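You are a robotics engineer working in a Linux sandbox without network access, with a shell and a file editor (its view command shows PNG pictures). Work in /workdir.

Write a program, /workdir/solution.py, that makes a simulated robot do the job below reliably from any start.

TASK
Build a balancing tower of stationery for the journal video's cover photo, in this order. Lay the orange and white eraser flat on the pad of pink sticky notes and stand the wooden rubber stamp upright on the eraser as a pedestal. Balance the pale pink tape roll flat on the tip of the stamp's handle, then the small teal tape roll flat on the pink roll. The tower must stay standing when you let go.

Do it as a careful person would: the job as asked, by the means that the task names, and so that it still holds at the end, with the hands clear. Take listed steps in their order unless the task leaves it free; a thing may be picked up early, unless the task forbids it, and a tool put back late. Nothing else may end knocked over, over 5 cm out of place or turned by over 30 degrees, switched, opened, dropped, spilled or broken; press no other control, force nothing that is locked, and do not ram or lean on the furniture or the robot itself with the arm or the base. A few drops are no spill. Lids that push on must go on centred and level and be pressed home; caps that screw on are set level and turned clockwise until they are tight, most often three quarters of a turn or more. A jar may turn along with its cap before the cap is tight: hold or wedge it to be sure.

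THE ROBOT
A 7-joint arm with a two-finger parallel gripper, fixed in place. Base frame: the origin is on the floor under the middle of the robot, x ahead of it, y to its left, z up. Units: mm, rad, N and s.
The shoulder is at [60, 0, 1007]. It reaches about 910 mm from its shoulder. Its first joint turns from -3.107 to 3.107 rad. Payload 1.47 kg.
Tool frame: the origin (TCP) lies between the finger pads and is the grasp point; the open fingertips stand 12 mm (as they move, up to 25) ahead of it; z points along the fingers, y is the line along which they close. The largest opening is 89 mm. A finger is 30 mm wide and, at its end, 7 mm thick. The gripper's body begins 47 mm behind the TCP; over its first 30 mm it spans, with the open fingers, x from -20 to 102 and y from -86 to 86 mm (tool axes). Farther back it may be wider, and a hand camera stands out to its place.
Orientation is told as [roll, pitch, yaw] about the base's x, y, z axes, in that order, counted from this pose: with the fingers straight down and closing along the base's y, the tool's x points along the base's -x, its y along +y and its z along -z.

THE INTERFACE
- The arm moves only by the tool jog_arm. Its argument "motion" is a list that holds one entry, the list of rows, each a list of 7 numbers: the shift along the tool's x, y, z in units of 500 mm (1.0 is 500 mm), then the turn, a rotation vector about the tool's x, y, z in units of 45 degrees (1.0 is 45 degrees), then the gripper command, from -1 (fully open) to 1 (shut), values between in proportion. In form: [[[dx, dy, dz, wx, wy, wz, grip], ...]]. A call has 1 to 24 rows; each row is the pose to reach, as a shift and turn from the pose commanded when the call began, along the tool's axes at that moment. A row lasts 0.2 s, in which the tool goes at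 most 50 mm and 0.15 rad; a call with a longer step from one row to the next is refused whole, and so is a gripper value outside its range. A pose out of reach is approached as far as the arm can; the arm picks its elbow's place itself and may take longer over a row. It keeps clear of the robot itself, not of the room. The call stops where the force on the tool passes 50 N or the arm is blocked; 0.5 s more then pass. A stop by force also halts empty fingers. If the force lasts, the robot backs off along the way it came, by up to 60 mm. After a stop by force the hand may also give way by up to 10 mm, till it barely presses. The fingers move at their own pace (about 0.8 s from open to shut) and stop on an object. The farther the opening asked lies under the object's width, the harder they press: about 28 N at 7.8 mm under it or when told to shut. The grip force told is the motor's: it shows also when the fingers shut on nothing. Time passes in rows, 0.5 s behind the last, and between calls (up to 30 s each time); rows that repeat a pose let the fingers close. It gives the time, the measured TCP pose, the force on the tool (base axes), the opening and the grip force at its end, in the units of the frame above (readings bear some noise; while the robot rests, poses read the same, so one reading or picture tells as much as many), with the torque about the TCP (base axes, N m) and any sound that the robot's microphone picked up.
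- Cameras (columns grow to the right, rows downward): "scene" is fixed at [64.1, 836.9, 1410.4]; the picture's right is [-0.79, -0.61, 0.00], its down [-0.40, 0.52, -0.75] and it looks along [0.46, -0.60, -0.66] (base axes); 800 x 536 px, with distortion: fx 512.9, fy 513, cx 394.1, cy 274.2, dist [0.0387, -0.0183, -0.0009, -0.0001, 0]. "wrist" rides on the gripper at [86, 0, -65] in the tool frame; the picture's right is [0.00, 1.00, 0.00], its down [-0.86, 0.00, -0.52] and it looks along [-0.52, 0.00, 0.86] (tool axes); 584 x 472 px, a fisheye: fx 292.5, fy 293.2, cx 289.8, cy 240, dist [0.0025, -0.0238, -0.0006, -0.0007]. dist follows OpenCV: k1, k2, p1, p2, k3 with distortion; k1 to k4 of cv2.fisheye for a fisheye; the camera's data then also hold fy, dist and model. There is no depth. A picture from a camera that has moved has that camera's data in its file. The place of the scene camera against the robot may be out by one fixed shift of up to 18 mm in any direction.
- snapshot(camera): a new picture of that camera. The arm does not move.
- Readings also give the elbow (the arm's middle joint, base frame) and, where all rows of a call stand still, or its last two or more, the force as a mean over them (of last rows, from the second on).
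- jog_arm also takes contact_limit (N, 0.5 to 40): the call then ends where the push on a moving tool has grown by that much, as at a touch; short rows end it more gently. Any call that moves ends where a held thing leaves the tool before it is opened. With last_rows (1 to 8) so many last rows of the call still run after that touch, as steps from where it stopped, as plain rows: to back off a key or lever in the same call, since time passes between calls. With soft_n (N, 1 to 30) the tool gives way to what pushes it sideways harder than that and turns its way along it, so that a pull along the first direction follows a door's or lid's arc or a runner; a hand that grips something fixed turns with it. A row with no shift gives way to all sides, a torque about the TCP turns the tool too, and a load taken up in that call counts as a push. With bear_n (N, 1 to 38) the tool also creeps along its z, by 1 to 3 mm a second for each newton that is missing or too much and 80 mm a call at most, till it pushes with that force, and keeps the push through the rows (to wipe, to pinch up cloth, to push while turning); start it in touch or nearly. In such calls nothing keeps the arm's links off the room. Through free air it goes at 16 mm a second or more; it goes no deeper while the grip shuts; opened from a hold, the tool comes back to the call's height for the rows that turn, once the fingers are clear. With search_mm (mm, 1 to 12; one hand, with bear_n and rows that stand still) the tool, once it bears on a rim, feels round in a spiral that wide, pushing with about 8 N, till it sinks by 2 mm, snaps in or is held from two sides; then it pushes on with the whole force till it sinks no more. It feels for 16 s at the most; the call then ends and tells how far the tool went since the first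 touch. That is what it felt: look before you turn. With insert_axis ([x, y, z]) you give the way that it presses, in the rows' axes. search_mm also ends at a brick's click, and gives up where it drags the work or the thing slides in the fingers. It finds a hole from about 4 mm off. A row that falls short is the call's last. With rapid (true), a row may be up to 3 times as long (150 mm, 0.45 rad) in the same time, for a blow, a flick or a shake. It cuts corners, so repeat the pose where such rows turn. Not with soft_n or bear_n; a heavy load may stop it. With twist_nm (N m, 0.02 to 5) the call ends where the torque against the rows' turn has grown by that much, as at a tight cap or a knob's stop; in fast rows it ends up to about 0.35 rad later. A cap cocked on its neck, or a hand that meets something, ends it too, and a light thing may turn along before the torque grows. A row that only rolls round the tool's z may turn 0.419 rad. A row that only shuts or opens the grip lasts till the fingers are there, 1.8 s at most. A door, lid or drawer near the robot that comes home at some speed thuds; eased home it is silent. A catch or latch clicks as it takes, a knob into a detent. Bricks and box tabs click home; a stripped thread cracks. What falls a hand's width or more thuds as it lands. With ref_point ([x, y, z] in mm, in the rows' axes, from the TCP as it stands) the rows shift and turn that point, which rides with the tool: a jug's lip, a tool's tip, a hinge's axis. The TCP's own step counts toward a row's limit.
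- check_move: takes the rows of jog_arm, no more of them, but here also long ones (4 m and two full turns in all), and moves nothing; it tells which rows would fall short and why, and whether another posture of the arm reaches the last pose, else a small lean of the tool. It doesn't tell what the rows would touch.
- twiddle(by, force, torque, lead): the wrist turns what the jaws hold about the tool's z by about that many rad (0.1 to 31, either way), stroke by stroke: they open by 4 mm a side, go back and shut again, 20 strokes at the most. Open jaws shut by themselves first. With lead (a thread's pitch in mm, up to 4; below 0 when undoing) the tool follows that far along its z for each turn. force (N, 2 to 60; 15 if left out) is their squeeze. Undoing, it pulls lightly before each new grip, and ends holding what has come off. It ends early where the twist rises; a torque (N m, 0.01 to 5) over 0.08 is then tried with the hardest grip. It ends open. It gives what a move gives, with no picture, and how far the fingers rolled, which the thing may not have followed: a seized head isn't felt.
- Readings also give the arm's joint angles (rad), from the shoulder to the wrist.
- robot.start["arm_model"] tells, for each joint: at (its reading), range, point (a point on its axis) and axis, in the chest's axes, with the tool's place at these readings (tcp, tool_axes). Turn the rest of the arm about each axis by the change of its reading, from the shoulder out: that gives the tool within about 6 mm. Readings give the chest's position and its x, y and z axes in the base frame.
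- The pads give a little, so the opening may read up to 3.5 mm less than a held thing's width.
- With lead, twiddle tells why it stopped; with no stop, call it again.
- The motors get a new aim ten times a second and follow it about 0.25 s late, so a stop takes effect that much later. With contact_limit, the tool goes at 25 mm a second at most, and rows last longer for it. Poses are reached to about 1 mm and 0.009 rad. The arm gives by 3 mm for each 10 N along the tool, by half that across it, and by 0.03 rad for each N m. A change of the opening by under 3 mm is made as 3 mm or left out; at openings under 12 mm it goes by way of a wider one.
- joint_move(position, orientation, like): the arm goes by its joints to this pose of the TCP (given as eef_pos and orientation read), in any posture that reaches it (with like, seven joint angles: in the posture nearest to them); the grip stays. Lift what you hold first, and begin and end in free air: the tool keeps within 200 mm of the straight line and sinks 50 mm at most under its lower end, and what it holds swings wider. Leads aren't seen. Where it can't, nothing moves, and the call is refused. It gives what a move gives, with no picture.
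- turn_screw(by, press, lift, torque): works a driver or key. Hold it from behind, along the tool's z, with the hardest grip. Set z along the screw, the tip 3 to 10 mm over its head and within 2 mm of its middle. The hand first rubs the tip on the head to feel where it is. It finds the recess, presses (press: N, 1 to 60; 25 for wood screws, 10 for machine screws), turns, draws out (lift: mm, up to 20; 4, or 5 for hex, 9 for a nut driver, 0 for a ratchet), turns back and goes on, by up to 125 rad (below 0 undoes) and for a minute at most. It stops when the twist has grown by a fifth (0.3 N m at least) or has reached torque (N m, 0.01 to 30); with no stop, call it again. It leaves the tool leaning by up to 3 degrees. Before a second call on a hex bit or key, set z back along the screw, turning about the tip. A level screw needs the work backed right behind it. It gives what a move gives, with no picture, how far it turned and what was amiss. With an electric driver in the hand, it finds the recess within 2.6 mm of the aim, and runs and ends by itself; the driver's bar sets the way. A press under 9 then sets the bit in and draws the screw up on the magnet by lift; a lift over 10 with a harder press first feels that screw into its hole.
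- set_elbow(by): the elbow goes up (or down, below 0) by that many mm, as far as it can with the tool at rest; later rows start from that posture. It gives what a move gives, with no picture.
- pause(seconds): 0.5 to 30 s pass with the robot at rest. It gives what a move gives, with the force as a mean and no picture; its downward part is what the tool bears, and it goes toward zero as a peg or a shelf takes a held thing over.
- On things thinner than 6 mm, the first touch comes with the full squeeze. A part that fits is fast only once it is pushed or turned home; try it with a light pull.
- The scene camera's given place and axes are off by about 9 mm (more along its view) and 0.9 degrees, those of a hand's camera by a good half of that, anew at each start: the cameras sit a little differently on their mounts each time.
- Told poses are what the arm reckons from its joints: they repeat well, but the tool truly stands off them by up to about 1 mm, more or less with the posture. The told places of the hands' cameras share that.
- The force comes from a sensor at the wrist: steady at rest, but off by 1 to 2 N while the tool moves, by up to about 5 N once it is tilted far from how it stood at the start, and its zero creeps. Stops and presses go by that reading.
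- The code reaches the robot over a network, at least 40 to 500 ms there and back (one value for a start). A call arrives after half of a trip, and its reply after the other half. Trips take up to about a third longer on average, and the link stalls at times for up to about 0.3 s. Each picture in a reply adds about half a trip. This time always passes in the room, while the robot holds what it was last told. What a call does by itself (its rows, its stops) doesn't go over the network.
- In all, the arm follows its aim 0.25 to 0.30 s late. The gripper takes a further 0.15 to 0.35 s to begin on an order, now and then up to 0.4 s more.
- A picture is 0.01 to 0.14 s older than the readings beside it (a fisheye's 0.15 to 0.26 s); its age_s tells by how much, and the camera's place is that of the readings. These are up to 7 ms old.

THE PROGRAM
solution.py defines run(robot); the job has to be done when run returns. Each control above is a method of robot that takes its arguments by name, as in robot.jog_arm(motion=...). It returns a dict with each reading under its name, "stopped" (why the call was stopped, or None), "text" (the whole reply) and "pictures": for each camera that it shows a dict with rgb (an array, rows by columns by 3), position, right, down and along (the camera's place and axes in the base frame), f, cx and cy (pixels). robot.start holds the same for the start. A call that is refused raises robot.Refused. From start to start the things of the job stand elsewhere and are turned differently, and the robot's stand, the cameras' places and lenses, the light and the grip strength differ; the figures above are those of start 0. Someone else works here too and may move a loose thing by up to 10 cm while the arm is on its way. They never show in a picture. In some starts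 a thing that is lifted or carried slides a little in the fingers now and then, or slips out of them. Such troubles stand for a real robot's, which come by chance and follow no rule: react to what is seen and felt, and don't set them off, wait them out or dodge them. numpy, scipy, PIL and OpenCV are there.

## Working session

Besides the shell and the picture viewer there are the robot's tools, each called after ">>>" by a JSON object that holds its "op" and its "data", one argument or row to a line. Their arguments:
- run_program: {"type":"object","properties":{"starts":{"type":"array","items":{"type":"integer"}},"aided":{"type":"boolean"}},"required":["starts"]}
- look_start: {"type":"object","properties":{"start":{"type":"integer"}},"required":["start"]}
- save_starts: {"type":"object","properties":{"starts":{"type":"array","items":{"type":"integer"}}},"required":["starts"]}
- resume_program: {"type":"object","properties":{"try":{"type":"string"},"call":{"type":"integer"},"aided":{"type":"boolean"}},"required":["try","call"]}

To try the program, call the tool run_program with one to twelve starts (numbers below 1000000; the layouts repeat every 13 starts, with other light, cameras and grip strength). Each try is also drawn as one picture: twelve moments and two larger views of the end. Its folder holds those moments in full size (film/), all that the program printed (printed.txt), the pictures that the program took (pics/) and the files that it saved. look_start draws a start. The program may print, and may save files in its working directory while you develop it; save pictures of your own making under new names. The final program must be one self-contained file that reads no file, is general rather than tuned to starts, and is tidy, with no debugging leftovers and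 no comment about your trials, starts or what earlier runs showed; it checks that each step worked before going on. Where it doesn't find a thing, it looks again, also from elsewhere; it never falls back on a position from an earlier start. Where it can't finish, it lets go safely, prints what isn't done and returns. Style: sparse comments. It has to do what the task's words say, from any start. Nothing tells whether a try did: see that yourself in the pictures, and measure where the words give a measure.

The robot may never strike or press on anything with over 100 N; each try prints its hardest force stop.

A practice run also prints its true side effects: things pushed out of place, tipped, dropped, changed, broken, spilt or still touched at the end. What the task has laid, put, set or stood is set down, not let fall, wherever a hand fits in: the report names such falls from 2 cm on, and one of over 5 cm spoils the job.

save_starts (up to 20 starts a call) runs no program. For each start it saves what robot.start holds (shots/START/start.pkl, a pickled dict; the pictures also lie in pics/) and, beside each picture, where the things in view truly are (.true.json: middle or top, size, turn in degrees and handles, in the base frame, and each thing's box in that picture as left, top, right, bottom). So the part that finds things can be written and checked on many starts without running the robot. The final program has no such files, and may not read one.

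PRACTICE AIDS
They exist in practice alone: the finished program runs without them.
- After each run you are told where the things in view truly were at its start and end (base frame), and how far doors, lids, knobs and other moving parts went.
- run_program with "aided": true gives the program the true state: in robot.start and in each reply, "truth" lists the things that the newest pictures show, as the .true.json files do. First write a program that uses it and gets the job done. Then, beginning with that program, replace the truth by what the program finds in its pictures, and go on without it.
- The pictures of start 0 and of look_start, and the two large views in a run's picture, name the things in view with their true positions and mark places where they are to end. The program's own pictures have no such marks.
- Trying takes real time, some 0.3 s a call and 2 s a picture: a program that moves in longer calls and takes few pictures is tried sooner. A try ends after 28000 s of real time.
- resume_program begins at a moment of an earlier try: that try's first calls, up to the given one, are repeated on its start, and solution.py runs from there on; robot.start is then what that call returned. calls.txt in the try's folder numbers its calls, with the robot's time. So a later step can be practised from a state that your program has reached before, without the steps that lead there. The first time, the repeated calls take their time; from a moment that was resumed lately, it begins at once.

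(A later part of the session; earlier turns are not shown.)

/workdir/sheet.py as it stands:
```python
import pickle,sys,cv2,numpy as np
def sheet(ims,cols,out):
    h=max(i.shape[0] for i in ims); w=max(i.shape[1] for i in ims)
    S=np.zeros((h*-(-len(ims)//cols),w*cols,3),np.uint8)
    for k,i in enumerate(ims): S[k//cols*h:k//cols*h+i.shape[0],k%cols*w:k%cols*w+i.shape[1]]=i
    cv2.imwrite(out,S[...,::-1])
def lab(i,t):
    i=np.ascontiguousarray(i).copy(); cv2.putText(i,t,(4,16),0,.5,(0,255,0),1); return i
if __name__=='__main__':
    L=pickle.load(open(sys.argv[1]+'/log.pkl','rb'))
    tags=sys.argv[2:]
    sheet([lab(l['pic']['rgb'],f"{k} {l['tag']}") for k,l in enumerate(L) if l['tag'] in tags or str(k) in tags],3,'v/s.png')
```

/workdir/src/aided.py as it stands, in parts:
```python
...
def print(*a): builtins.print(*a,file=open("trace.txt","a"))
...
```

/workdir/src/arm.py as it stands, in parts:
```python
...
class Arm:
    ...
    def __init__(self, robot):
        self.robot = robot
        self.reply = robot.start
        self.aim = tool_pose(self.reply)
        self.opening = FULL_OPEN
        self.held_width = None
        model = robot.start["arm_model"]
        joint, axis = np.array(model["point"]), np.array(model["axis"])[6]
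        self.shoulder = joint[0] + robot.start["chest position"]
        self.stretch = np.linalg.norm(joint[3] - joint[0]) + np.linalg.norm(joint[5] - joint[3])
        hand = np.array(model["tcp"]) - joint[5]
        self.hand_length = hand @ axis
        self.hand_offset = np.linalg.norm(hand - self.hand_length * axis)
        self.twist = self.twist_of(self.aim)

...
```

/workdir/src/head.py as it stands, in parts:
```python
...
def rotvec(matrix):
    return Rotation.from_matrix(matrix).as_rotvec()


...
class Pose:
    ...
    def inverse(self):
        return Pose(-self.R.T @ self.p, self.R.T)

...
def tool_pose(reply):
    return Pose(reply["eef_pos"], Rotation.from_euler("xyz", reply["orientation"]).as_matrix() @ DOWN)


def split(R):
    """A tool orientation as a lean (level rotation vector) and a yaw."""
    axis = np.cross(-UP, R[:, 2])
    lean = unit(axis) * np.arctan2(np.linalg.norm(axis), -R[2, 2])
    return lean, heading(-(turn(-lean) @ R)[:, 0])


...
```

>>> {"op": "run_program", "data": {
  "starts": [2,3,4,5,6,8,9,10,11,12,14,15],
  "aided": true
}}

```text
start 2: the program ran to its end; ended at 191 s after 124 calls; force stops 0; side effects: none; picture: runs/004_start2/film.png
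truly, at the start (base frame, mm): eraser middle [611.0, 287.0, 756.0], turned -78.0 degrees; sticky notes middle [441.0, 506.0, 755.0], turned 61.0 degrees; rubber stamp middle [476.0, 339.0, 789.0], turned -54.0 degrees; washi tape roll middle [544.0, 241.0, 757.0], turned -56.0 degrees; washi tape roll middle [263.0, 451.0, 757.0], turned 163.0 degrees
truly, at the end (base frame, mm): eraser middle [674.0, 305.0, 756.0], turned -77.0 degrees; sticky notes middle [441.0, 506.0, 755.0], turned 61.0 degrees; rubber stamp middle [674.0, 307.0, 801.0], turned -81.0 degrees; washi tape roll middle [674.0, 307.0, 840.0], turned -76.0 degrees; washi tape roll middle [674.0, 307.0, 855.0], turned 104.0 degrees; thermal printer design dial middle [835.0, 408.0, 807.0], turned to -0.0 degrees (shut -45.0, open 45.0); print key middle [853.0, 387.0, 802.0], slid to -0.0 (shut 0.0, open 2.0); pencil middle [679.0, 467.0, 754.0], turned 33.0 degrees; thermal printer power switch middle [865.0, 372.0, 805.0], slid to 0.0 (shut 0.0, open 10.0); thermal printer middle [864.0, 398.0, 778.0], turned -45.0 degrees; purple pen cap middle [610.0, 523.0, 755.0], turned 77.0 degrees; thermal printer lid middle [904.0, 438.0, 805.0], turned to -0.0 degrees (shut 0.0, open 105.0); paper roll middle [902.0, 436.0, 779.0], turned -45.0 degrees; black fineliner cap middle [629.0, 671.0, 879.0], turned 109.0 degrees; blue fineliner cap middle [653.0, 680.0, 879.0], turned 127.0 degrees; magenta gel pen cap middle [604.0, 680.0, 885.0], turned 112.0 degrees
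truly, parts that move: thermal printer design dial turns from -45 (shut) to 45 (open) degrees: -0 at the start, -0 to -0 on the way, -0 at the end; october page turns from 0 (shut) to 178 (open) degrees: -0 at the start, -0 to -0 on the way, -0 at the end; print key slides from 0 (shut) to 2 (open) mm: -0 at the start, -0 to -0 on the way, -0 at the end; thermal printer power switch slides from 0 (shut) to 10 (open) mm: 0 at the start, 0 to 0 on the way, 0 at the end; blank page turns from 0 (shut) to 178 (open) degrees: -0 at the start, -0 to -0 on the way, -0 at the end; thermal printer lid turns from 0 (shut) to 105 (open) degrees: -0 at the start, -0 to -0 on the way, -0 at the end; tracker page turns from 0 (shut) to 124 (open) degrees: -0.3 at the start, -0.3 to -0.3 on the way, -0.3 at the end; tracker page fold turns from 0 (shut) to 60 (open) degrees: 0 at the start, 0 to 0 on the way, 0 at the end

start 3: the program ran to its end; ended at 260 s after 128 calls; force stops 0; side effects: none; picture: runs/004_start3/film.png
truly, at the start (base frame, mm): eraser middle [537.0, 420.0, 756.0], turned 1.0 degrees; sticky notes middle [421.0, 489.0, 755.0], turned -154.0 degrees; rubber stamp middle [592.0, 457.0, 789.0], turned -52.0 degrees; washi tape roll middle [769.0, 182.0, 757.0], turned 172.0 degrees; washi tape roll middle [530.0, 508.0, 757.0], turned 67.0 degrees; washi tape roll middle [390.0, 629.0, 757.0], turned -45.0 degrees; striped planet sticker middle [454.0, 707.0, 766.0], turned -45.0 degrees; coral sunburst sticker middle [435.0, 724.0, 766.0], turned -45.0 degrees; purple-ink brush pen middle [627.0, 615.0, 761.0], turned 44.0 degrees; october page middle [584.0, 696.0, 757.0], turned to -0.0 degrees (shut 0.0, open 178.0);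 blank page middle [584.0, 696.0, 756.0], turned to -0.0 degrees (shut 0.0, open 178.0); bullet journal middle [583.0, 696.0, 753.0], turned -45.0 degrees; tracker page middle [531.0, 750.0, 761.0], turned to -0.3 degrees (shut 0.0, open 124.0); tracker page fold middle [522.0, 758.0, 764.0], turned to 0.0 degrees (shut 0.0, open 60.0)
truly, at the end (base frame, mm): eraser middle [422.0, 489.0, 766.0], turned -15.0 degrees; sticky notes middle [421.0, 489.0, 755.0], turned -154.0 degrees; rubber stamp middle [422.0, 488.0, 811.0], turned -15.0 degrees; washi tape roll middle [421.0, 488.0, 850.0], turned -150.0 degrees; washi tape roll middle [423.0, 487.0, 865.0], turned 75.0 degrees; washi tape roll middle [390.0, 629.0, 757.0], turned -45.0 degrees; striped planet sticker middle [454.0, 707.0, 766.0], turned -45.0 degrees; coral sunburst sticker middle [435.0, 724.0, 766.0], turned -45.0 degrees; slim teal star sticker middle [458.0, 730.0, 766.0], turned -45.0 degrees; purple-ink brush pen middle [627.0, 615.0, 761.0], turned 44.0 degrees; october page middle [584.0, 696.0, 757.0], turned to -0.0 degrees (shut 0.0, open 178.0); blank page middle [584.0, 696.0, 756.0], turned to -0.0 degrees (shut 0.0, open 178.0); bullet journal middle [583.0, 696.0, 753.0], turned -45.0 degrees; magenta gel pen cap middle [711.0, 645.0, 885.0], turned 112.0 degrees; tracker page middle [531.0, 750.0, 761.0], turned to -0.3 degrees (shut 0.0, open 124.0); tracker page fold middle [522.0, 758.0, 764.0], turned to 0.0 degrees (shut 0.0, open 60.0)
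truly, parts that move: october page turns from 0 (shut) to 178 (open) degrees: -0 at the start, -0 to -0 on the way, -0 at the end; blank page turns from 0 (shut) to 178 (open) degrees: -0 at the start, -0 to -0 on the way, -0 at the end; tracker page turns from 0 (shut) to 124 (open) degrees: -0.3 at the start, -0.3 to -0.3 on the way, -0.3 at the end; tracker page fold turns from 0 (shut) to 60 (open) degrees: 0 at the start, 0 to 0 on the way, 0 at the end; thermal printer design dial turns from -45 (shut) to 45 (open) degrees: -0 at the start, -0 to -0 on the way, -0 at the end; print key slides from 0 (shut) to 2 (open) mm: -0 at the start, -0 to -0 on the way, -0 at the end; thermal printer power switch slides from 0 (shut) to 10 (open) mm: 0 at the start, 0 to 0 on the way, 0 at the end; tracker page fold turns from 0 (shut) to 60 (open) degrees: 0 at the start, 0 to 0 on the way, 0 at the end

start 4: the program ran to its end; ended at 109 s after 71 calls; force stops 0; side effects: stamp tipped; picture: runs/004_start4/film.png
truly, at the start (base frame, mm): eraser middle [589.0, 146.0, 756.0], turned 151.0 degrees; sticky notes middle [279.0, 480.0, 755.0], turned -167.0 degrees; rubber stamp middle [623.0, 267.0, 789.0], turned 100.0 degrees; washi tape roll middle [531.0, 469.0, 757.0], turned 38.0 degrees; washi tape roll middle [438.0, 409.0, 757.0], turned 117.0 degrees
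truly, at the end (base frame, mm): eraser middle [278.0, 481.0, 766.0], turned -150.0 degrees; sticky notes middle [279.0, 480.0, 755.0], turned -167.0 degrees; rubber stamp middle [599.0, 350.0, 766.0], turned 140.0 degrees; washi tape roll middle [531.0, 469.0, 757.0], turned 38.0 degrees; washi tape roll middle [438.0, 409.0, 757.0], turned 117.0 degrees; purple pen cap middle [716.0, 487.0, 755.0], turned 77.0 degrees; pencil middle [785.0, 431.0, 754.0], turned 33.0 degrees; purple-ink brush pen middle [627.0, 615.0, 761.0], turned 44.0 degrees; magenta gel pen cap middle [711.0, 645.0, 885.0], turned 112.0 degrees; black fineliner cap middle [735.0, 635.0, 879.0], turned 109.0 degrees; blue fineliner cap middle [760.0, 644.0, 879.0], turned 127.0 degrees; magenta gel pen middle [717.0, 651.0, 827.0], turned 112.0 degrees; black fineliner middle [735.0, 644.0, 824.0], turned 109.0 degrees; pink highlighter cap middle [700.0, 679.0, 866.0], turned 122.0 degrees; blue fineliner middle [754.0, 651.0, 824.0], turned 127.0 degrees; pink highlighter middle [709.0, 677.0, 818.0], turned 122.0 degrees
truly, parts that move: october page turns from 0 (shut) to 178 (open) degrees: -0 at the start, -0 to -0 on the way, -0 at the end; blank page turns from 0 (shut) to 178 (open) degrees: -0 at the start, -0 to -0 on the way, -0 at the end; thermal printer design dial turns from -45 (shut) to 45 (open) degrees: -0 at the start, -0 to -0 on the way, -0 at the end; print key slides from 0 (shut) to 2 (open) mm: -0 at the start, -0 to -0 on the way, -0 at the end; thermal printer power switch slides from 0 (shut) to 10 (open) mm: 0 at the start, 0 to 0 on the way, 0 at the end; tracker page turns from 0 (shut) to 124 (open) degrees: -0.3 at the start, -0.3 to -0.3 on the way, -0.3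 at the end; tracker page fold turns from 0 (shut) to 60 (open) degrees: 0 at the start, 0 to 0 on the way, 0 at the end; tracker page fold turns from 0 (shut) to 60 (open) degrees: -0.6 at the start, -0.6 to -0.6 on the way, -0.6 at the end

start 5: the program ran to its end; ended at 179 s after 119 calls; force stops 0; side effects: none; picture: runs/004_start5/film.png
truly, at the start (base frame, mm): eraser middle [537.0, 306.0, 756.0], turned -49.0 degrees; sticky notes middle [582.0, 444.0, 755.0], turned 131.0 degrees; rubber stamp middle [437.0, 467.0, 789.0], turned -125.0 degrees; washi tape roll middle [575.0, 240.0, 757.0], turned 7.0 degrees; washi tape roll middle [350.0, 472.0, 757.0], turned -117.0 degrees; washi tape roll middle [445.0, 574.0, 757.0], turned -45.0 degrees
truly, at the end (base frame, mm): eraser middle [582.0, 445.0, 766.0], turned -29.0 degrees; sticky notes middle [582.0, 444.0, 755.0], turned 131.0 degrees; rubber stamp middle [581.0, 445.0, 811.0], turned 151.0 degrees; washi tape roll middle [581.0, 445.0, 850.0], turned 14.0 degrees; washi tape roll middle [579.0, 444.0, 865.0], turned -150.0 degrees; purple pen cap middle [681.0, 523.0, 755.0], turned 77.0 degrees; pencil middle [749.0, 467.0, 754.0], turned 33.0 degrees; magenta gel pen cap middle [675.0, 680.0, 885.0], turned 112.0 degrees; washi tape roll middle [445.0, 574.0, 757.0], turned -45.0 degrees; black fineliner cap middle [699.0, 671.0, 879.0], turned 109.0 degrees; purple-ink brush pen middle [591.0, 651.0, 761.0], turned 44.0 degrees; magenta gel pen middle [681.0, 687.0, 827.0], turned 112.0 degrees; pink highlighter cap middle [665.0, 714.0, 866.0], turned 122.0 degrees; black fineliner middle [700.0, 680.0, 824.0], turned 109.0 degrees; blue fineliner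 middle [719.0, 687.0, 824.0], turned 127.0 degrees; pink highlighter middle [673.0, 713.0, 818.0], turned 122.0 degrees
truly, parts that move: october page turns from 0 (shut) to 178 (open) degrees: -0 at the start, -0 to -0 on the way, -0 at the end; blank page turns from 0 (shut) to 178 (open) degrees: -0 at the start, -0 to -0 on the way, -0 at the end; thermal printer design dial turns from -45 (shut) to 45 (open) degrees: -0 at the start, -0 to -0 on the way, -0 at the end; print key slides from 0 (shut) to 2 (open) mm: -0 at the start, -0 to -0 on the way, -0 at the end; thermal printer power switch slides from 0 (shut) to 10 (open) mm: 0 at the start, 0 to 0 on the way, 0 at the end; tracker page turns from 0 (shut) to 124 (open) degrees: -0.3 at the start, -0.3 to -0.3 on the way, -0.3 at the end; tracker page fold turns from 0 (shut) to 60 (open) degrees: 0 at the start, 0 to 0 on the way, 0 at the end; tracker page fold turns from 0 (shut) to 60 (open) degrees: -0.6 at the start, -0.6 to -0.6 on the way, -0.6 at the end

start 6: the program ran to its end; ended at 191 s after 125 calls; force stops 0; side effects: none; picture: runs/004_start6/film.png
truly, at the start (base frame, mm): eraser middle [576.0, 36.0, 756.0], turned 8.0 degrees; sticky notes middle [428.0, 337.0, 755.0], turned 129.0 degrees; rubber stamp middle [356.0, 264.0, 789.0], turned 22.0 degrees; washi tape roll middle [638.0, 101.0, 757.0], turned -102.0 degrees; washi tape roll middle [239.0, 552.0, 757.0], turned 87.0 degrees
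truly, at the end (base frame, mm): eraser middle [569.0, -23.0, 756.0], turned 4.0 degrees; sticky notes middle [428.0, 337.0, 755.0], turned 129.0 degrees; rubber stamp middle [572.0, -26.0, 801.0], turned 12.0 degrees; washi tape roll middle [573.0, -27.0, 840.0], turned -119.0 degrees; washi tape roll middle [239.0, 552.0, 757.0], turned 87.0 degrees
truly, parts that move: october page turns from 0 (shut) to 178 (open) degrees: -0 at the start, -0 to -0 on the way, -0 at the end; blank page turns from 0 (shut) to 178 (open) degrees: -0 at the start, -0 to -0 on the way, -0 at the end; tracker page fold turns from 0 (shut) to 60 (open) degrees: 0 at the start, 0 to 0 on the way, 0 at the end; tracker page turns from 0 (shut) to 124 (open) degrees: -0.3 at the start, -0.3 to -0.3 on the way, -0.3 at the end; tracker page fold turns from 0 (shut) to 60 (open) degrees: -0.6 at the start, -0.6 to -0.6 on the way, -0.6 at the end; sticker pack end flap turns from 0 (shut) to 178 (open) degrees: -0 at the start, -0 to -0 on the way, -0 at the end; sticker sheet fold turns from 0 (shut) to 70 (open) degrees: 0.9 at the start, 0.9 to 0.9 on the way, 0.9 at the end; sticker book cover turns from 0 (shut) to 175 (open) degrees: -0 at the start, -0 to -0 on the way, -0 at the end

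start 8: the program ran to its end; ended at 205 s after 120 calls; force stops 0; side effects: none; picture: runs/004_start8/film.png
truly, at the start (base frame, mm): eraser middle [404.0, 419.0, 756.0], turned -43.0 degrees; sticky notes middle [194.0, 569.0, 755.0], turned 47.0 degrees; rubber stamp middle [613.0, 381.0, 789.0], turned 84.0 degrees; washi tape roll middle [517.0, 274.0, 757.0], turned 1.0 degrees; washi tape roll middle [95.0, 684.0, 757.0], turned 111.0 degrees; pencil middle [749.0, 467.0, 754.0], turned 33.0 degrees; purple-ink brush pen middle [591.0, 651.0, 761.0], turned 44.0 degrees
truly, at the end (base frame, mm): eraser middle [195.0, 568.0, 766.0], turned -30.0 degrees; sticky notes middle [194.0, 569.0, 755.0], turned 47.0 degrees; rubber stamp middle [193.0, 569.0, 811.0], turned 150.0 degrees; washi tape roll middle [193.0, 569.0, 850.0], turned 30.0 degrees; washi tape roll middle [193.0, 569.0, 865.0], turned 90.0 degrees; washi tape roll middle [296.0, 722.0, 757.0], turned -45.0 degrees; coral sunburst sticker middle [399.0, 760.0, 766.0], turned -45.0 degrees; striped planet sticker middle [418.0, 742.0, 766.0], turned -45.0 degrees; slim teal star sticker middle [422.0, 765.0, 766.0], turned -45.0 degrees; gold tassel middle [288.0, 847.0, 751.0], turned -25.0 degrees; cherry sticker middle [304.0, 878.0, 758.0], turned -49.0 degrees; sticker pack end flap middle [296.0, 884.0, 759.0], turned to -0.0 degrees (shut 0.0, open 178.0); sticker sheet fold middle [301.0, 888.0, 758.0], turned to 0.9 degrees (shut 0.0, open 70.0); macaron sticker middle [341.0, 878.0, 759.0], turned -46.0 degrees; cheesecake sticker middle [310.0, 901.0, 759.0], turned -49.0 degrees; sticker book cover middle [335.0, 894.0, 757.0], turned to -0.0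 degrees (shut 0.0, open 175.0)
truly, parts that move: october page turns from 0 (shut) to 178 (open) degrees: -0 at the start, -0 to -0 on the way, -0 at the end; blank page turns from 0 (shut) to 178 (open) degrees: -0 at the start, -0 to -0 on the way, -0 at the end; thermal printer design dial turns from -45 (shut) to 45 (open) degrees: -0 at the start, -0 to -0 on the way, -0 at the end; print key slides from 0 (shut) to 2 (open) mm: -0 at the start, -0 to -0 on the way, -0 at the end; tracker page turns from 0 (shut) to 124 (open) degrees: -0.3 at the start, -0.3 to -0.3 on the way, -0.3 at the end; tracker page fold turns from 0 (shut) to 60 (open) degrees: 0 at the start, 0 to 0 on the way, 0 at the end; tracker page fold turns from 0 (shut) to 60 (open) degrees: -0.6 at the start, -0.6 to -0.6 on the way, -0.6 at the end; tracker page fold turns from 0 (shut) to 60 (open) degrees: 0 at the start, 0 to 0 on the way, 0 at the end

start 9: the program ran to its end; ended at 193 s after 127 calls; force stops 0; side effects: none; picture: runs/004_start9/film.png
truly, at the start (base frame, mm): eraser middle [370.0, 388.0, 756.0], turned 78.0 degrees; sticky notes middle [317.0, 605.0, 755.0], turned 53.0 degrees; rubber stamp middle [426.0, 460.0, 789.0], turned -118.0 degrees; washi tape roll middle [614.0, 415.0, 757.0], turned -64.0 degrees; washi tape roll middle [404.0, 646.0, 757.0], turned 29.0 degrees
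truly, at the end (base frame, mm): eraser middle [319.0, 605.0, 766.0], turned 135.0 degrees; sticky notes middle [317.0, 605.0, 755.0], turned 53.0 degrees; rubber stamp middle [318.0, 606.0, 811.0], turned -45.0 degrees; washi tape roll middle [320.0, 606.0, 850.0], turned -45.0 degrees; washi tape roll middle [319.0, 609.0, 865.0], turned 46.0 degrees; washi tape roll middle [256.0, 762.0, 757.0], turned -45.0 degrees; striped planet sticker middle [383.0, 778.0, 766.0], turned -45.0 degrees; coral sunburst sticker middle [364.0, 795.0, 766.0], turned -45.0 degrees; slim teal star sticker middle [387.0, 801.0, 766.0], turned -45.0 degrees; october page middle [513.0, 767.0, 757.0], turned to -0.0 degrees (shut 0.0, open 178.0); blank page middle [513.0, 767.0, 756.0], turned to -0.0 degrees (shut 0.0, open 178.0); tracker page middle [460.0, 821.0, 761.0], turned to -0.3 degrees (shut 0.0, open 124.0); purple-ink brush pen middle [556.0, 686.0, 761.0], turned 44.0 degrees; tracker page fold middle [451.0, 829.0, 764.0], turned to 0.0 degrees (shut 0.0, open 60.0); bullet journal middle [512.0, 767.0, 753.0], turned -45.0 degrees; tracker page fold middle [434.0, 847.0, 766.0], turned to -0.6 degrees (shut 0.0, open 60.0)
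truly, parts that move: october page turns from 0 (shut) to 178 (open) degrees: -0 at the start, -0 to -0 on the way, -0 at the end; blank page turns from 0 (shut) to 178 (open) degrees: -0 at the start, -0 to -0 on the way, -0 at the end; thermal printer design dial turns from -45 (shut) to 45 (open) degrees: -0 at the start, -0 to -0 on the way, -0 at the end; print key slides from 0 (shut) to 2 (open) mm: -0 at the start, -0 to -0 on the way, -0 at the end; thermal printer power switch slides from 0 (shut) to 10 (open) mm: 0 at the start, 0 to 0 on the way, 0 at the end; tracker page fold turns from 0 (shut) to 60 (open) degrees: 0 at the start, 0 to 0 on the way, 0 at the end; tracker page turns from 0 (shut) to 124 (open) degrees: -0.3 at the start, -0.3 to -0.3 on the way, -0.3 at the end; tracker page fold turns from 0 (shut) to 60 (open) degrees: -0.6 at the start, -0.6 to -0.6 on the way, -0.6 at the end

start 10: the program ran to its end; ended at 198 s after 121 calls; force stops 0; side effects: none; picture: runs/004_start10/film.png
truly, at the start (base frame, mm): eraser middle [546.0, 277.0, 756.0], turned 22.0 degrees; sticky notes middle [319.0, 453.0, 755.0], turned -55.0 degrees; rubber stamp middle [670.0, 285.0, 789.0], turned 162.0 degrees; washi tape roll middle [787.0, 90.0, 757.0], turned 98.0 degrees; washi tape roll middle [284.0, 591.0, 757.0], turned -159.0 degrees
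truly, at the end (base frame, mm): eraser middle [320.0, 451.0, 766.0], turned 15.0 degrees; sticky notes middle [319.0, 453.0, 755.0], turned -55.0 degrees; rubber stamp middle [320.0, 450.0, 811.0], turned -165.0 degrees; washi tape roll middle [320.0, 450.0, 850.0], turned 151.0 degrees; washi tape roll middle [321.0, 451.0, 865.0], turned -179.0 degrees; washi tape roll middle [478.0, 540.0, 757.0], turned -45.0 degrees; striped planet sticker middle [418.0, 742.0, 766.0], turned -45.0 degrees; coral sunburst sticker middle [399.0, 760.0, 766.0], turned -45.0 degrees; slim teal star sticker middle [422.0, 765.0, 766.0], turned -45.0 degrees; purple-ink brush pen middle [591.0, 651.0, 761.0], turned 44.0 degrees; october page middle [548.0, 732.0, 757.0], turned to -0.0 degrees (shut 0.0, open 178.0); blank page middle [548.0, 732.0, 756.0], turned to -0.0 degrees (shut 0.0, open 178.0); bullet journal middle [548.0, 732.0, 753.0], turned -45.0 degrees; purple pen cap middle [681.0, 523.0, 755.0], turned 77.0 degrees; tracker page middle [495.0, 785.0, 761.0], turned to -0.3 degrees (shut 0.0, open 124.0); tracker page fold middle [487.0, 794.0, 764.0], turned to 0.0 degrees (shut 0.0, open 60.0)
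truly, parts that move: thermal printer design dial turns from -45 (shut) to 45 (open) degrees: -0 at the start, -0 to -0 on the way, -0 at the end; print key slides from 0 (shut) to 2 (open) mm: -0 at the start, -0 to -0 on the way, -0 at the end; thermal printer power switch slides from 0 (shut) to 10 (open) mm: 0 at the start, 0 to 0 on the way, 0 at the end; october page turns from 0 (shut) to 178 (open) degrees: -0 at the start, -0 to -0 on the way, -0 at the end; tracker page turns from 0 (shut) to 124 (open) degrees: -0.3 at the start, -0.3 to -0.3 on the way, -0.3 at the end; tracker page fold turns from 0 (shut) to 60 (open) degrees: 0 at the start, 0 to 0 on the way, 0 at the end; tracker page fold turns from 0 (shut) to 60 (open) degrees: -0.6 at the start, -0.6 to -0.6 on the way, -0.6 at the end; blank page turns from 0 (shut) to 178 (open) degrees: -0 at the start, -0 to -0 on the way, -0 at the end

start 11: the program ran to its end; ended at 155 s after 102 calls; force stops 0; side effects: washi is still touched; picture: runs/004_start11/film.png
truly, at the start (base frame, mm): eraser middle [365.0, 238.0, 756.0], turned 124.0 degrees; sticky notes middle [346.0, 439.0, 755.0], turned -52.0 degrees; rubber stamp middle [520.0, 92.0, 789.0], turned 34.0 degrees; washi tape roll middle [645.0, 178.0, 757.0], turned 130.0 degrees; washi tape roll middle [143.0, 648.0, 757.0], turned -140.0 degrees; magenta gel pen cap middle [675.0, 468.0, 885.0], turned 112.0 degrees; striped planet sticker middle [419.0, 530.0, 766.0], turned -45.0 degrees; pink highlighter cap middle [665.0, 502.0, 866.0], turned 122.0 degrees; black fineliner cap middle [699.0, 459.0, 879.0], turned 109.0 degrees; coral sunburst sticker middle [399.0, 547.0, 766.0], turned -45.0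 degrees; washi tape roll middle [297.0, 509.0, 757.0], turned -45.0 degrees; purple-ink brush pen middle [591.0, 439.0, 761.0], turned 44.0 degrees; grey fineliner cap middle [676.0, 532.0, 879.0], turned -145.0 degrees; october page middle [548.0, 519.0, 757.0], turned to -0.0 degrees (shut 0.0, open 178.0); blank page middle [548.0, 519.0, 756.0], turned to -0.0 degrees (shut 0.0, open 178.0); blue fineliner cap middle [724.0, 468.0, 879.0], turned 127.0 degrees
truly, at the end (base frame, mm): eraser middle [346.0, 439.0, 766.0], turned 120.0 degrees; sticky notes middle [346.0, 439.0, 755.0], turned -52.0 degrees; rubber stamp middle [346.0, 440.0, 811.0], turned 120.0 degrees; washi tape roll middle [346.0, 440.0, 850.0], turned 165.0 degrees; washi tape roll middle [143.0, 648.0, 757.0], turned -140.0 degrees; washi tape roll middle [297.0, 509.0, 757.0], turned -45.0 degrees; coral sunburst sticker middle [399.0, 547.0, 766.0], turned -45.0 degrees; striped planet sticker middle [419.0, 530.0, 766.0], turned -45.0 degrees; slim teal star sticker middle [422.0, 553.0, 766.0], turned -45.0 degrees; gold tassel middle [288.0, 635.0, 751.0], turned -25.0 degrees; tracker page fold middle [469.0, 599.0, 766.0], turned to -0.6 degrees (shut 0.0, open 60.0); tracker page fold middle [487.0, 582.0, 764.0], turned to 0.0 degrees (shut 0.0, open 60.0); tracker page middle [495.0, 573.0, 761.0], turned to -0.3 degrees (shut 0.0, open 124.0); tracker page fold middle [441.0, 627.0, 763.0], turned to 0.8 degrees (shut 0.0, open 60.0); journal cover middle [447.0, 621.0, 753.0], turned to -0.0 degrees (shut 179.0, open 0.0); macaron sticker middle [341.0, 666.0, 759.0], turned -46.0 degrees
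truly, parts that move: october page turns from 0 (shut) to 178 (open) degrees: -0 at the start, -0 to -0 on the way, -0 at the end; blank page turns from 0 (shut) to 178 (open) degrees: -0 at the start, -0 to -0 on the way, -0 at the end; thermal printer design dial turns from -45 (shut) to 45 (open) degrees: -0 at the start, -0 to -0 on the way, -0 at the end; tracker page turns from 0 (shut) to 124 (open) degrees: -0.3 at the start, -0.3 to -0.3 on the way, -0.3 at the end; tracker page fold turns from 0 (shut) to 60 (open) degrees: 0 at the start, 0 to 0 on the way, 0 at the end; sticker pack end flap turns from 0 (shut) to 178 (open) degrees: -0 at the start, -0 to -0 on the way, -0 at the end; tracker page fold turns from 0 (shut) to 60 (open) degrees: 0.8 at the start, 0.8 to 0.8 on the way, 0.8 at the end; sticker sheet fold turns from 0 (shut) to 70 (open) degrees: 0.9 at the start, 0.9 to 0.9 on the way, 0.9 at the end

start 12: the program ran to its end; ended at 208 s after 134 calls; force stops 0; side effects: none; picture: runs/004_start12/film.png
truly, at the start (base frame, mm): eraser middle [596.0, 244.0, 756.0], turned -177.0 degrees; sticky notes middle [313.0, 612.0, 755.0], turned 6.0 degrees; rubber stamp middle [453.0, 246.0, 789.0], turned -68.0 degrees; washi tape roll middle [511.0, 183.0, 757.0], turned 69.0 degrees; washi tape roll middle [474.0, 489.0, 757.0], turned -61.0 degrees; washi tape roll middle [361.0, 531.0, 757.0], turned -45.0 degrees
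truly, at the end (base frame, mm): eraser middle [313.0, 611.0, 766.0], turned -135.0 degrees; sticky notes middle [313.0, 612.0, 755.0], turned 6.0 degrees; rubber stamp middle [313.0, 611.0, 811.0], turned -135.0 degrees; washi tape roll middle [313.0, 611.0, 850.0], turned 90.0 degrees; washi tape roll middle [314.0, 610.0, 865.0], turned -60.0 degrees; washi tape roll middle [361.0, 531.0, 757.0], turned -45.0 degrees; striped planet sticker middle [383.0, 707.0, 766.0], turned -45.0 degrees; coral sunburst sticker middle [364.0, 724.0, 766.0], turned -45.0 degrees; slim teal star sticker middle [387.0, 730.0, 766.0], turned -45.0 degrees; tracker page fold middle [452.0, 758.0, 764.0], turned to 0.0 degrees (shut 0.0, open 60.0); tracker page fold middle [434.0, 776.0, 766.0], turned to -0.6 degrees (shut 0.0, open 60.0); tracker page middle [460.0, 750.0, 761.0], turned to -0.3 degrees (shut 0.0, open 124.0); tracker page fold middle [406.0, 804.0, 763.0], turned to 0.8 degrees (shut 0.0, open 60.0); gold tassel middle [253.0, 812.0, 751.0], turned -25.0 degrees; journal cover middle [412.0, 798.0, 753.0], turned to -0.0 degrees (shut 179.0, open 0.0); october page middle [513.0, 696.0, 757.0], turned to -0.0 degrees (shut 0.0, open 178.0)
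truly, parts that move: thermal printer design dial turns from -45 (shut) to 45 (open) degrees: -0 at the start, -0 to -0 on the way, -0 at the end; print key slides from 0 (shut) to 2 (open) mm: -0 at the start, -0 to -0 on the way, -0 at the end; thermal printer lid turns from 0 (shut) to 105 (open) degrees: -0 at the start, -0 to -0 on the way, -0 at the end; thermal printer power switch slides from 0 (shut) to 10 (open) mm: 0 at the start, 0 to 0 on the way, 0 at the end; october page turns from 0 (shut) to 178 (open) degrees: -0 at the start, -0 to -0 on the way, -0 at the end; blank page turns from 0 (shut) to 178 (open) degrees: -0 at the start, -0 to -0 on the way, -0 at the end; tracker page turns from 0 (shut) to 124 (open) degrees: -0.3 at the start, -0.3 to -0.3 on the way, -0.3 at the end; tracker page fold turns from 0 (shut) to 60 (open) degrees: 0 at the start, 0 to 0 on the way, 0 at the end

start 14: the program ran to its end; ended at 254 s after 157 calls; force stops 0; side effects: none; picture: runs/004_start14/film.png
truly, at the start (base frame, mm): eraser middle [602.0, 240.0, 756.0], turned -77.0 degrees; sticky notes middle [403.0, 398.0, 755.0], turned -65.0 degrees; rubber stamp middle [649.0, 94.0, 789.0], turned -61.0 degrees; washi tape roll middle [759.0, 135.0, 757.0], turned -177.0 degrees; washi tape roll middle [318.0, 477.0, 757.0], turned -128.0 degrees; washi tape roll middle [532.0, 487.0, 757.0], turned -45.0 degrees
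truly, at the end (base frame, mm): eraser middle [404.0, 398.0, 766.0], turned -75.0 degrees; sticky notes middle [403.0, 398.0, 755.0], turned -65.0 degrees; rubber stamp middle [405.0, 397.0, 811.0], turned -75.0 degrees; washi tape roll middle [405.0, 397.0, 850.0], turned -136.0 degrees; washi tape roll middle [405.0, 397.0, 865.0], turned -149.0 degrees; washi tape roll middle [532.0, 487.0, 757.0], turned -45.0 degrees; purple pen cap middle [681.0, 523.0, 755.0], turned 77.0 degrees; purple-ink brush pen middle [591.0, 651.0, 761.0], turned 44.0 degrees; striped planet sticker middle [418.0, 742.0, 766.0], turned -45.0 degrees; pencil middle [749.0, 467.0, 754.0], turned 33.0 degrees; magenta gel pen cap middle [675.0, 680.0, 885.0], turned 112.0 degrees; coral sunburst sticker middle [399.0, 760.0, 766.0], turned -45.0 degrees; black fineliner cap middle [699.0, 671.0, 879.0], turned 109.0 degrees; october page middle [548.0, 732.0, 757.0], turned to -0.0 degrees (shut 0.0, open 178.0); blank page middle [548.0, 732.0, 756.0], turned to -0.0 degrees (shut 0.0, open 178.0); slim teal star sticker middle [422.0, 765.0, 766.0], turned -45.0 degrees
truly, parts that move: thermal printer design dial turns from -45 (shut) to 45 (open) degrees: -0 at the start, -0 to -0 on the way, -0 at the end; print key slides from 0 (shut) to 2 (open) mm: -0 at the start, -0 to -0 on the way, -0 at the end; thermal printer power switch slides from 0 (shut) to 10 (open) mm: 0 at the start, 0 to 0 on the way, 0 at the end; october page turns from 0 (shut) to 178 (open) degrees: -0 at the start, -0 to -0 on the way, -0 at the end; blank page turns from 0 (shut) to 178 (open) degrees: -0 at the start, -0 to -0 on the way, -0 at the end; thermal printer lid turns from 0 (shut) to 105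 (open) degrees: -0 at the start, -0 to -0 on the way, -0 at the end; tracker page turns from 0 (shut) to 124 (open) degrees: -0.3 at the start, -0.3 to -0.3 on the way, -0.3 at the end; tracker page fold turns from 0 (shut) to 60 (open) degrees: 0 at the start, 0 to 0 on the way, 0 at the end

start 15: the program ran to its end; ended at 243 s after 148 calls; force stops 0; side effects: none; picture: runs/004_start15/film.png
truly, at the start (base frame, mm): eraser middle [611.0, 287.0, 756.0], turned -78.0 degrees; sticky notes middle [441.0, 506.0, 755.0], turned 61.0 degrees; rubber stamp middle [476.0, 339.0, 789.0], turned -54.0 degrees; washi tape roll middle [544.0, 241.0, 757.0], turned -56.0 degrees; washi tape roll middle [263.0, 451.0, 757.0], turned 163.0 degrees; washi tape roll middle [325.0, 622.0, 757.0], turned -45.0 degrees
truly, at the end (base frame, mm): eraser middle [442.0, 506.0, 766.0], turned -30.0 degrees; sticky notes middle [441.0, 506.0, 755.0], turned 61.0 degrees; rubber stamp middle [442.0, 506.0, 811.0], turned -30.0 degrees; washi tape roll middle [442.0, 507.0, 850.0], turned -46.0 degrees; washi tape roll middle [442.0, 507.0, 865.0], turned 135.0 degrees; purple-ink brush pen middle [521.0, 651.0, 761.0], turned 44.0 degrees; magenta gel pen cap middle [604.0, 680.0, 885.0], turned 112.0 degrees; washi tape roll middle [325.0, 622.0, 757.0], turned -45.0 degrees; purple pen cap middle [610.0, 523.0, 755.0], turned 77.0 degrees; black fineliner cap middle [629.0, 671.0, 879.0], turned 109.0 degrees; pink highlighter cap middle [594.0, 714.0, 866.0], turned 122.0 degrees; magenta gel pen middle [611.0, 687.0, 827.0], turned 112.0 degrees; blue fineliner cap middle [653.0, 680.0, 879.0], turned 127.0 degrees; black fineliner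 middle [629.0, 680.0, 824.0], turned 109.0 degrees; october page middle [477.0, 732.0, 757.0], turned to -0.0 degrees (shut 0.0, open 178.0); blank page middle [477.0, 732.0, 756.0], turned to -0.0 degrees (shut 0.0, open 178.0)
truly, parts that move: thermal printer design dial turns from -45 (shut) to 45 (open) degrees: -0 at the start, -0 to -0 on the way, -0 at the end; print key slides from 0 (shut) to 2 (open) mm: -0 at the start, -0 to -0 on the way, -0 at the end; thermal printer lid turns from 0 (shut) to 105 (open) degrees: -0 at the start, -0 to -0 on the way, -0 at the end; thermal printer power switch slides from 0 (shut) to 10 (open) mm: 0 at the start, 0 to 0 on the way, 0 at the end; october page turns from 0 (shut) to 178 (open) degrees: -0 at the start, -0 to -0 on the way, -0 at the end; blank page turns from 0 (shut) to 178 (open) degrees: -0 at the start, -0 to -0 on the way, -0 at the end; tracker page turns from 0 (shut) to 124 (open) degrees: -0.3 at the start, -0.3 to -0.3 on the way, -0.3 at the end; tracker page fold turns from 0 (shut) to 60 (open) degrees: 0 at the start, 0 to 0 on the way, 0 at the end
```

```bash
cd /workdir; for d in runs/004_*; do echo "== $d $(grep -c _nadir $d/trace.txt)"; grep -E "^(SLIP|TROUBLE|TIPPED)" $d/trace.txt | sed 's/ e \[.* F / F /; s/; the commanded.*//' | cut -c1-150; done; tail -8 runs/004_start11/trace.txt | sed 's/ q \[.*//' | cut -c1-200; grep -h "^contact" runs/004_*/trace.txt | awk '{print $5}' | tr '\n' ' '; grep -E "^eraser" runs/004_start2/trace.txt | cut -c1-60
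```

```text
== runs/004_start10 4
== runs/004_start11 4
TROUBLE stopped in row 4: the force on the tool changed by as much as was asked
== runs/004_start12 5
SLIP 128.4 [367.6, 494.1, 916.0] F [0.3, 0.0, -0.1] w 23.8 0.0 stopped in row 13: the held thing left the tool
== runs/004_start14 7
SLIP 53.6 [602.6, 239.5, 870.2] F [0.0, 0.0, -0.3] w 11.2 0.0 stopped in row 7: the held thing left the tool
SLIP 72.2 [603.1, 237.7, 846.2] F [-0.1, 0.1, 0.3] w 11.2 0.0 stopped in row 5: the held thing left the tool
== runs/004_start15 6
SLIP 53.0 [543.3, 376.5, 870.4] F [0.0, 0.0, -0.3] w 13.7 0.2 stopped in row 6: the held thing left the tool
SLIP 155.2 [543.1, 241.9, 917.2] F [0.1, 0.0, -0.2] w 23.8 0.0 stopped in row 9: the held thing left the tool
== runs/004_start2 4
== runs/004_start3 5
== runs/004_start4 4
SLIP 97.3 [515.0, 334.2, 901.1] F [-0.2, 0.2, -0.1] w 23.5 0.0 stopped in row 6: the held thing left the tool
TIPPED {'name': 'rubber stamp', 'centre': [599.0, 350.0, 766.0], 'size': [62.0, 32.0, 78.0], 'yaw': 140.0, 'tilt': 89, 'foot_top_z': [749.0, 782.0], '
== runs/004_start5 4
== runs/004_start6 4
== runs/004_start8 4
== runs/004_start9 5
rel 140.0 [346.0, 438.8, 871.8] e [0. 0. 0.] [0. 0. 0.] F [0.1, 0.0, 0.5] w 50.7 0.0 None
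pink_done 142.4 [345.8, 438.7, 926.7] e [-0.2 -0.1 -0.1] [0. 0. 0.] F [0.1, -0.2, 0.5] w 50.7 0.0 None
    [('eraser', [346.0, 439.0, 766.0], 0, [760.0, 772.0]), ('pad', [346.0, 439.0, 755.0], 0, [750.0, 760.0]), ('stamp', [345.0, 440.0, 811.0], 0, [772.0, 850.0]), ('pink', [345.0, 440.0, 850.0], 1, [8
pink_done2 147.9 [346.3, 438.4, 927.0] e [ 0.3 -0.4  0.2] [-0.003  0.001  0.002] F [0.3, 0.1, 0.6] w 50.7 0.0 None
teal_nadir 149.5 [328.5, 458.7, 924.3] e [ 129.8 -146.9   19.3] [ 0.     0.002 -1.872] F [0.4, -0.3, 0.4] w 50.7 0.0 None
teal_hi 150.6 [330.2, 458.9, 923.9] e [ 187.2 -189.1   18.9] [ 0.     0.002 -1.872] F [0.3, -0.4, 0.2] w 50.7 0.0 None
teal_lo 153.2 [331.8, 458.4, 888.6] e [ 188.8 -189.6   65.6] [ 0.     0.006 -1.882] F [0.1, 0.0, 0.3] w 56.8 0.0 None
TROUBLE stopped in row 4: the force on the tool changed by as much as was asked; the commanded pose now lies on the row's line, as far along as the tool got
786.7] 844.1] 868.9] 885.2] 786.5] 847.2] 871.8] 787.4] 845.6] 870.6] 886.3] 786.6] 845.9] 870.5] 885.2] 787.1] 845.1] 870.0] 885.5] 785.4] 840.9] 864.7] 880.3] 787.8] 845.8] 871.3] 885.3] 785.6] 787.1] 844.7] 871.3] 884.5] 786.6] 840.7] 864.5] 1056.1] 786.8] 844.9] 871.7] 885.6] 786.8] 845.5] 870.7] 886.7] eraser_nadir 36.2 [596.4, 355.0, 904.9] e [-0.  -0.5 -0.1] [
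eraser_hi 38.1 [611.0, 286.6, 904.9] e [ 0.  -0.4 -0.1] [ 0.
eraser_lo 41.6 [611.0, 286.7, 822.4] e [ 0.  -0.3  0.4] [ 0.
eraser_grip 46.1 [611.3, 287.0, 777.0] e [0.3 0.  0. ] [ 0.0
eraser_hover 52.9 [441.6, 506.5, 833.1] e [0.4 0.3 1.1] [ 0.
eraser_near 55.0 [441.8, 506.7, 798.3] e [0.6 0.5 1.3] [ 0.0
eraser_touch 62.4 [441.9, 506.9, 785.4] e [0. 0. 0.] [0. 0. 
eraser_done 66.3 [441.8, 506.3, 840.2] e [-0.1 -0.6 -0.2] [0
eraser_done2 71.8 [441.9, 507.2, 905.2] e [0.  0.3 0.2] [ 0.
```

```bash
cd /workdir; tail -12 runs/004_start11/trace.txt | grep ' q ' | sed 's/ e \[.* q / q /' | cut -c1-140; python3 - <<'E'
import pickle,numpy as np,glob
exec(open('src/head.py').read())
L=pickle.load(open('runs/004_start11/log.pkl','rb'))
for l in L:
    if l['tag'] in('pink_done2','teal_nadir'): print(l['state']['text'][:900].replace('\n','; '))
for d in ['runs/004_start11','runs/004_start3']:
  L=pickle.load(open(d+'/log.pkl','rb'))
  M=[]
  for l in L:
    if l['cam']!='wrist': continue
    p=l['pic']; C=Pose(p['position'],np.array([p['right'],p['down'],p['along']]).T); m=tool_pose(l['state']).inverse()@C
    M.append([*m.p,*rotvec(m.R)])
  print(np.round(np.mean(M,0),4),np.round(np.std(M,0),4))
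E
python3 sheet.py runs/004_start3 0 1 2 3 5 7
```

```text
pink_hover 130.4 [345.7, 438.7, 916.5] q [2.995, -0.834, -1.663, 1.847, -0.871, 1.323, -0.358]
pink_near 132.7 [346.1, 438.6, 882.1] q [3.011, -0.867, -1.721, 1.888, -0.922, 1.258, -0.333]
contact 137.4 [346.0, 438.8, 871.8] q [3.018, -0.876, -1.74, 1.899, -0.937, 1.239, -0.326]
pink_touch 138.4 [346.0, 438.8, 871.8] q [3.018, -0.878, -1.74, 1.899, -0.937, 1.239, -0.326]
rel 140.0 [346.0, 438.8, 871.8] q [3.018, -0.878, -1.74, 1.899, -0.937, 1.239, -0.326]
pink_done 142.4 [345.8, 438.7, 926.7] q [2.991, -0.82, -1.651, 1.833, -0.853, 1.339, -0.368]
pink_done2 147.9 [346.3, 438.4, 927.0] q [3.061, -0.555, -1.869, 1.861, -0.578, 1.171, 1.031]
teal_nadir 149.5 [328.5, 458.7, 924.3] q [3.061, -0.948, -1.593, 1.792, -0.962, 1.422, 1.04]
teal_hi 150.6 [330.2, 458.9, 923.9] q [3.063, -0.916, -1.618, 1.791, -0.934, 1.4, 1.023]
teal_lo 153.2 [331.8, 458.4, 888.6] q [3.061, -1.114, -1.562, 1.822, -1.122, 1.464, 1.112]
clock: 147.9; eef_pos: [346.3, 438.4, 927.0]; orientation: [0.002, -0.002, -2.78]; force: [0.3, 0.1, 0.6]; mean force: [0.15, -0.14, 0.57]; wrist_torque: [0.0, 0.03, 0.0]; width: 50.7; gripper_force: 0.0; joint angles: [3.061, -0.555, -1.869, 1.861, -0.578, 1.171, 1.031]; elbow: [231.0, 36.0, 1247.9]; joints allow a turn about the tool's z of: [1.92, -4.363]; chest position: [0.1, -0.1, 1007.0]; chest axes: [[1.0, 0.0, 0.0], [0.0, 1.0, 0.0], [0.0, 0.0, 1.0]]
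clock: 149.5; eef_pos: [328.5, 458.7, 924.3]; orientation: [-0.002, 0.0, -2.523]; force: [0.4, -0.3, 0.4]; wrist_torque: [0.06, 0.05, 0.0]; width: 50.7; gripper_force: 0.0; joint angles: [3.061, -0.948, -1.593, 1.792, -0.962, 1.422, 1.04]; elbow: [301.9, 33.0, 1176.8]; out of reach, approached as far as the arm can: row 4 (row 4: joint 1 at its end (1 is at the shoulder); short by 13.0 mm and 0.122 rad); joints allow a turn about the tool's z of: [1.92, -4.014]; chest position: [0.1, -0.1, 1007.0]; chest axes: [[1.0, 0.0, 0.0], [0.0, 1.0, 0.0], [0.0, 0.0, 1.0]]
[ 86.5642   0.4078 -65.4403  -0.4261  -0.426    1.5296] [0.444  0.4532 0.1666 0.0007 0.0006 0.0007]
[ 86.171   -0.1114 -65.5859  -0.4263  -0.4256   1.529 ] [4.570e-01 7.122e-01 2.227e-01 9.000e-04 1.100e-03 6.000e-04]
```

View /workdir/v/s.png

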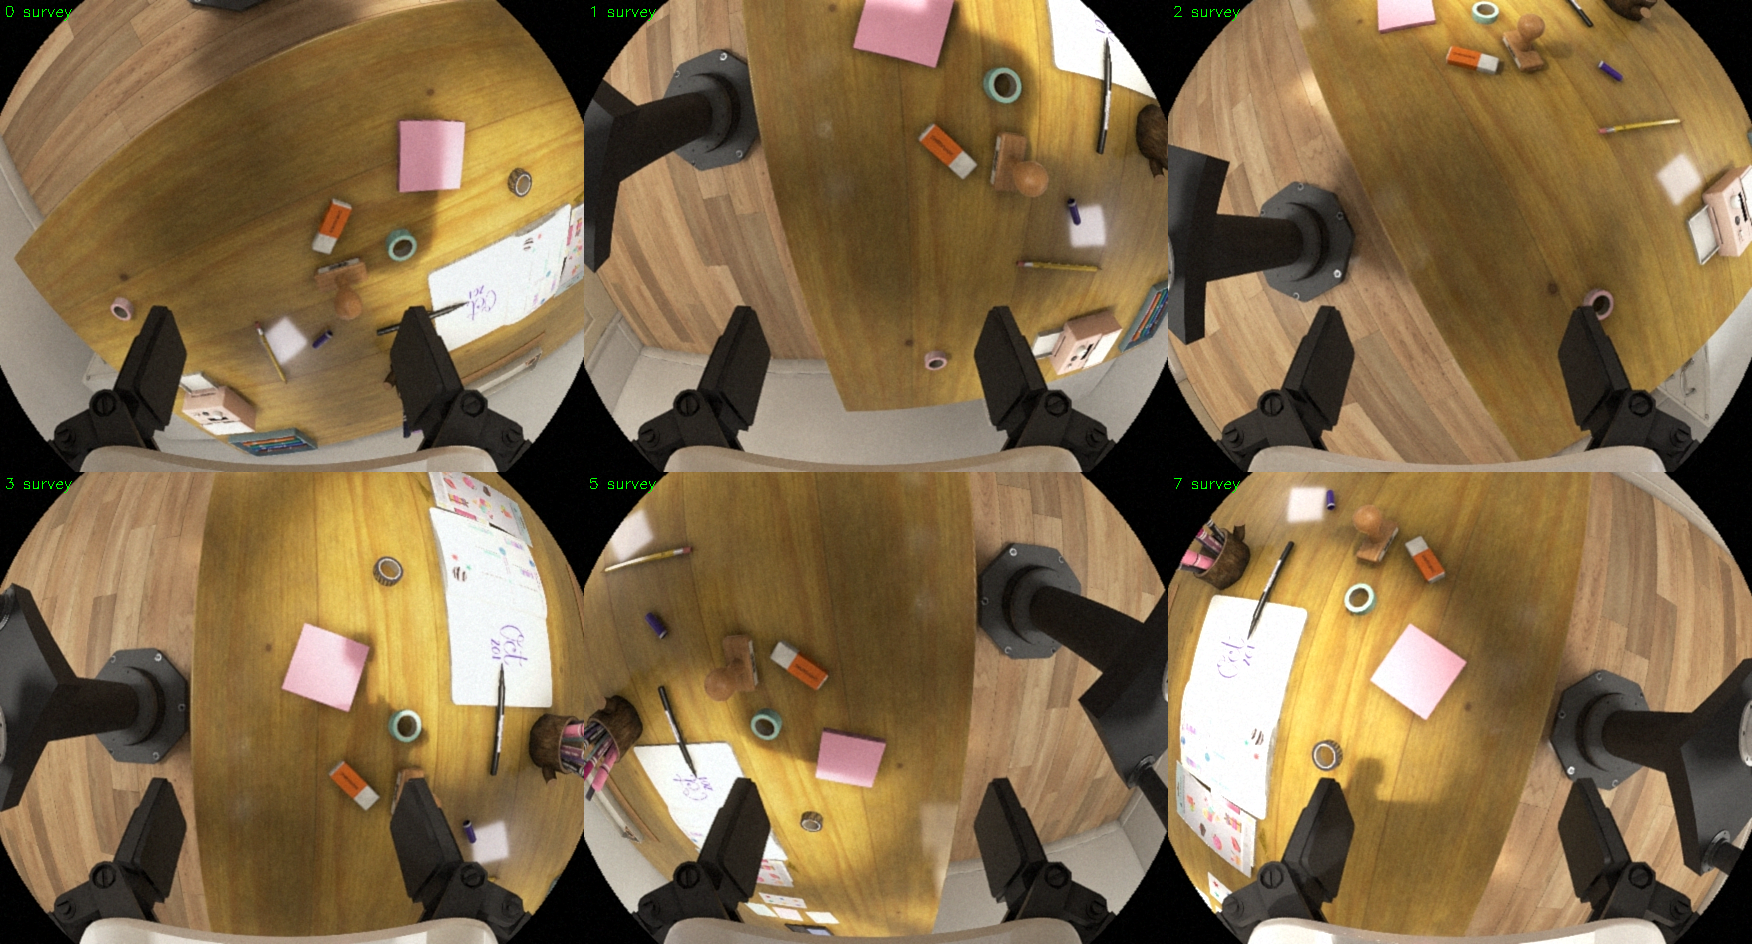

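```bash
cd /workdir; python3 - <<'E'
import pickle,numpy as np,glob
np.set_printoptions(suppress=True,precision=2,linewidth=160)
exec(open('src/head.py').read())
for d in ['runs/004_start11','runs/004_start3','runs/004_start9']:
  L=pickle.load(open(d+'/log.pkl','rb'))
  A=[];B=[];W=[]
  for l in L:
    if l['cam']!='wrist': continue
    p=l['pic']; C=Pose(p['position'],np.array([p['right'],p['down'],p['along']]).T); T=tool_pose(l['state'])
    A.append(np.c_[T.R,np.eye(3)]);B.append(C.p-T.p)
    if not W: R0=T.R.T@C.R
    W.append(rotvec(C.R@R0.T@T.R.T)*1000)
    if d.endswith('t3') and len(A)<17: print(l['tag'],C.p-T([86,0,-65.5]),W[-1])
  A=np.vstack(A);B=np.hstack(B);x=np.linalg.lstsq(A,B,rcond=None)[0]; print(x,(A@x-B).reshape(-1,3).std(0))
  B=np.hstack(W);x=np.linalg.lstsq(A,B,rcond=None)[0]; print(x,(A@x-B).reshape(-1,3).std(0))
E
```

```text
[ 86.31  -0.03 -64.68   0.71   0.29   0.78] [0.16 0.15 0.14]
[-1.11 -0.83 -0.52 -0.11 -0.19 -0.76] [0.68 0.5  0.62]
survey [ 0.01 -0.39  0.13] [ 0.  0. -0.]
survey [-0.79 -0.53 -0.2 ] [ 0.74 -1.13  1.37]
survey [-1.02  0.22  0.36] [ 0.41 -2.33 -0.46]
survey [-1.   -0.42  0.63] [1.27 0.24 0.12]
survey [-0.49 -0.57 -0.23] [-1.1  -2.4   1.31]
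survey [-0.44 -1.09  0.13] [-1.69 -1.28 -0.29]
survey [-0.11 -1.47  0.34] [-2.44 -0.04 -0.2 ]
survey [ 0.29 -1.22  0.34] [-1.22 -0.71  0.23]
eraser_nadir [-0.59 -0.82  0.17] [-0.24  1.22  0.37]
eraser_hi [-0.59 -0.82  0.27] [-0.61  1.47  0.14]
eraser_lo [-0.59 -0.42  0.27] [-0.62  1.33 -0.17]
eraser_grip [-0.59 -0.62 -0.13] [-0.6   1.02 -0.05]
eraser_hover [-0.68 -0.57 -0.1 ] [ 0.35  0.23 -0.23]
eraser_near [-0.68 -0.47  0.2 ] [ 0.44  0.14 -0.16]
eraser_touch [-0.58 -0.77  0.1 ] [ 0.43  0.66 -0.06]
eraser_done [-0.98 -0.47  0.  ] [0.63 0.83 0.07]
[ 86.25   0.   -64.27  -0.47  -0.72   1.28] [0.2  0.19 0.19]
[-0.88  1.39 -0.89 -0.47 -0.67 -0.64] [0.7  0.64 0.65]
[ 86.27  -0.   -64.43   0.89   0.4    1.18] [0.17 0.16 0.18]
[1.5  0.02 1.14 0.64 0.8  0.25] [0.69 0.56 0.6 ]
```

```bash
cd /workdir; python3 - <<'E'
import pickle,numpy as np,cv2
from sheet import *
L=pickle.load(open('runs/004_start3/log.pkl','rb'))
g={l['tag']:l['pic']['rgb'] for l in L}
ims=[lab(cv2.resize(g[t][130:472,190:400],None,fx=1.3,fy=1.3,interpolation=cv2.INTER_CUBIC),t) for t in 'eraser_hover stamp_hover stamp_near stamp_done pink_hover pink_near pink_done teal_grip teal_hover teal_near teal_done teal_done2'.split()]
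sheet(ims,6,'v/s.png')
E
```

```text
(no output)
```

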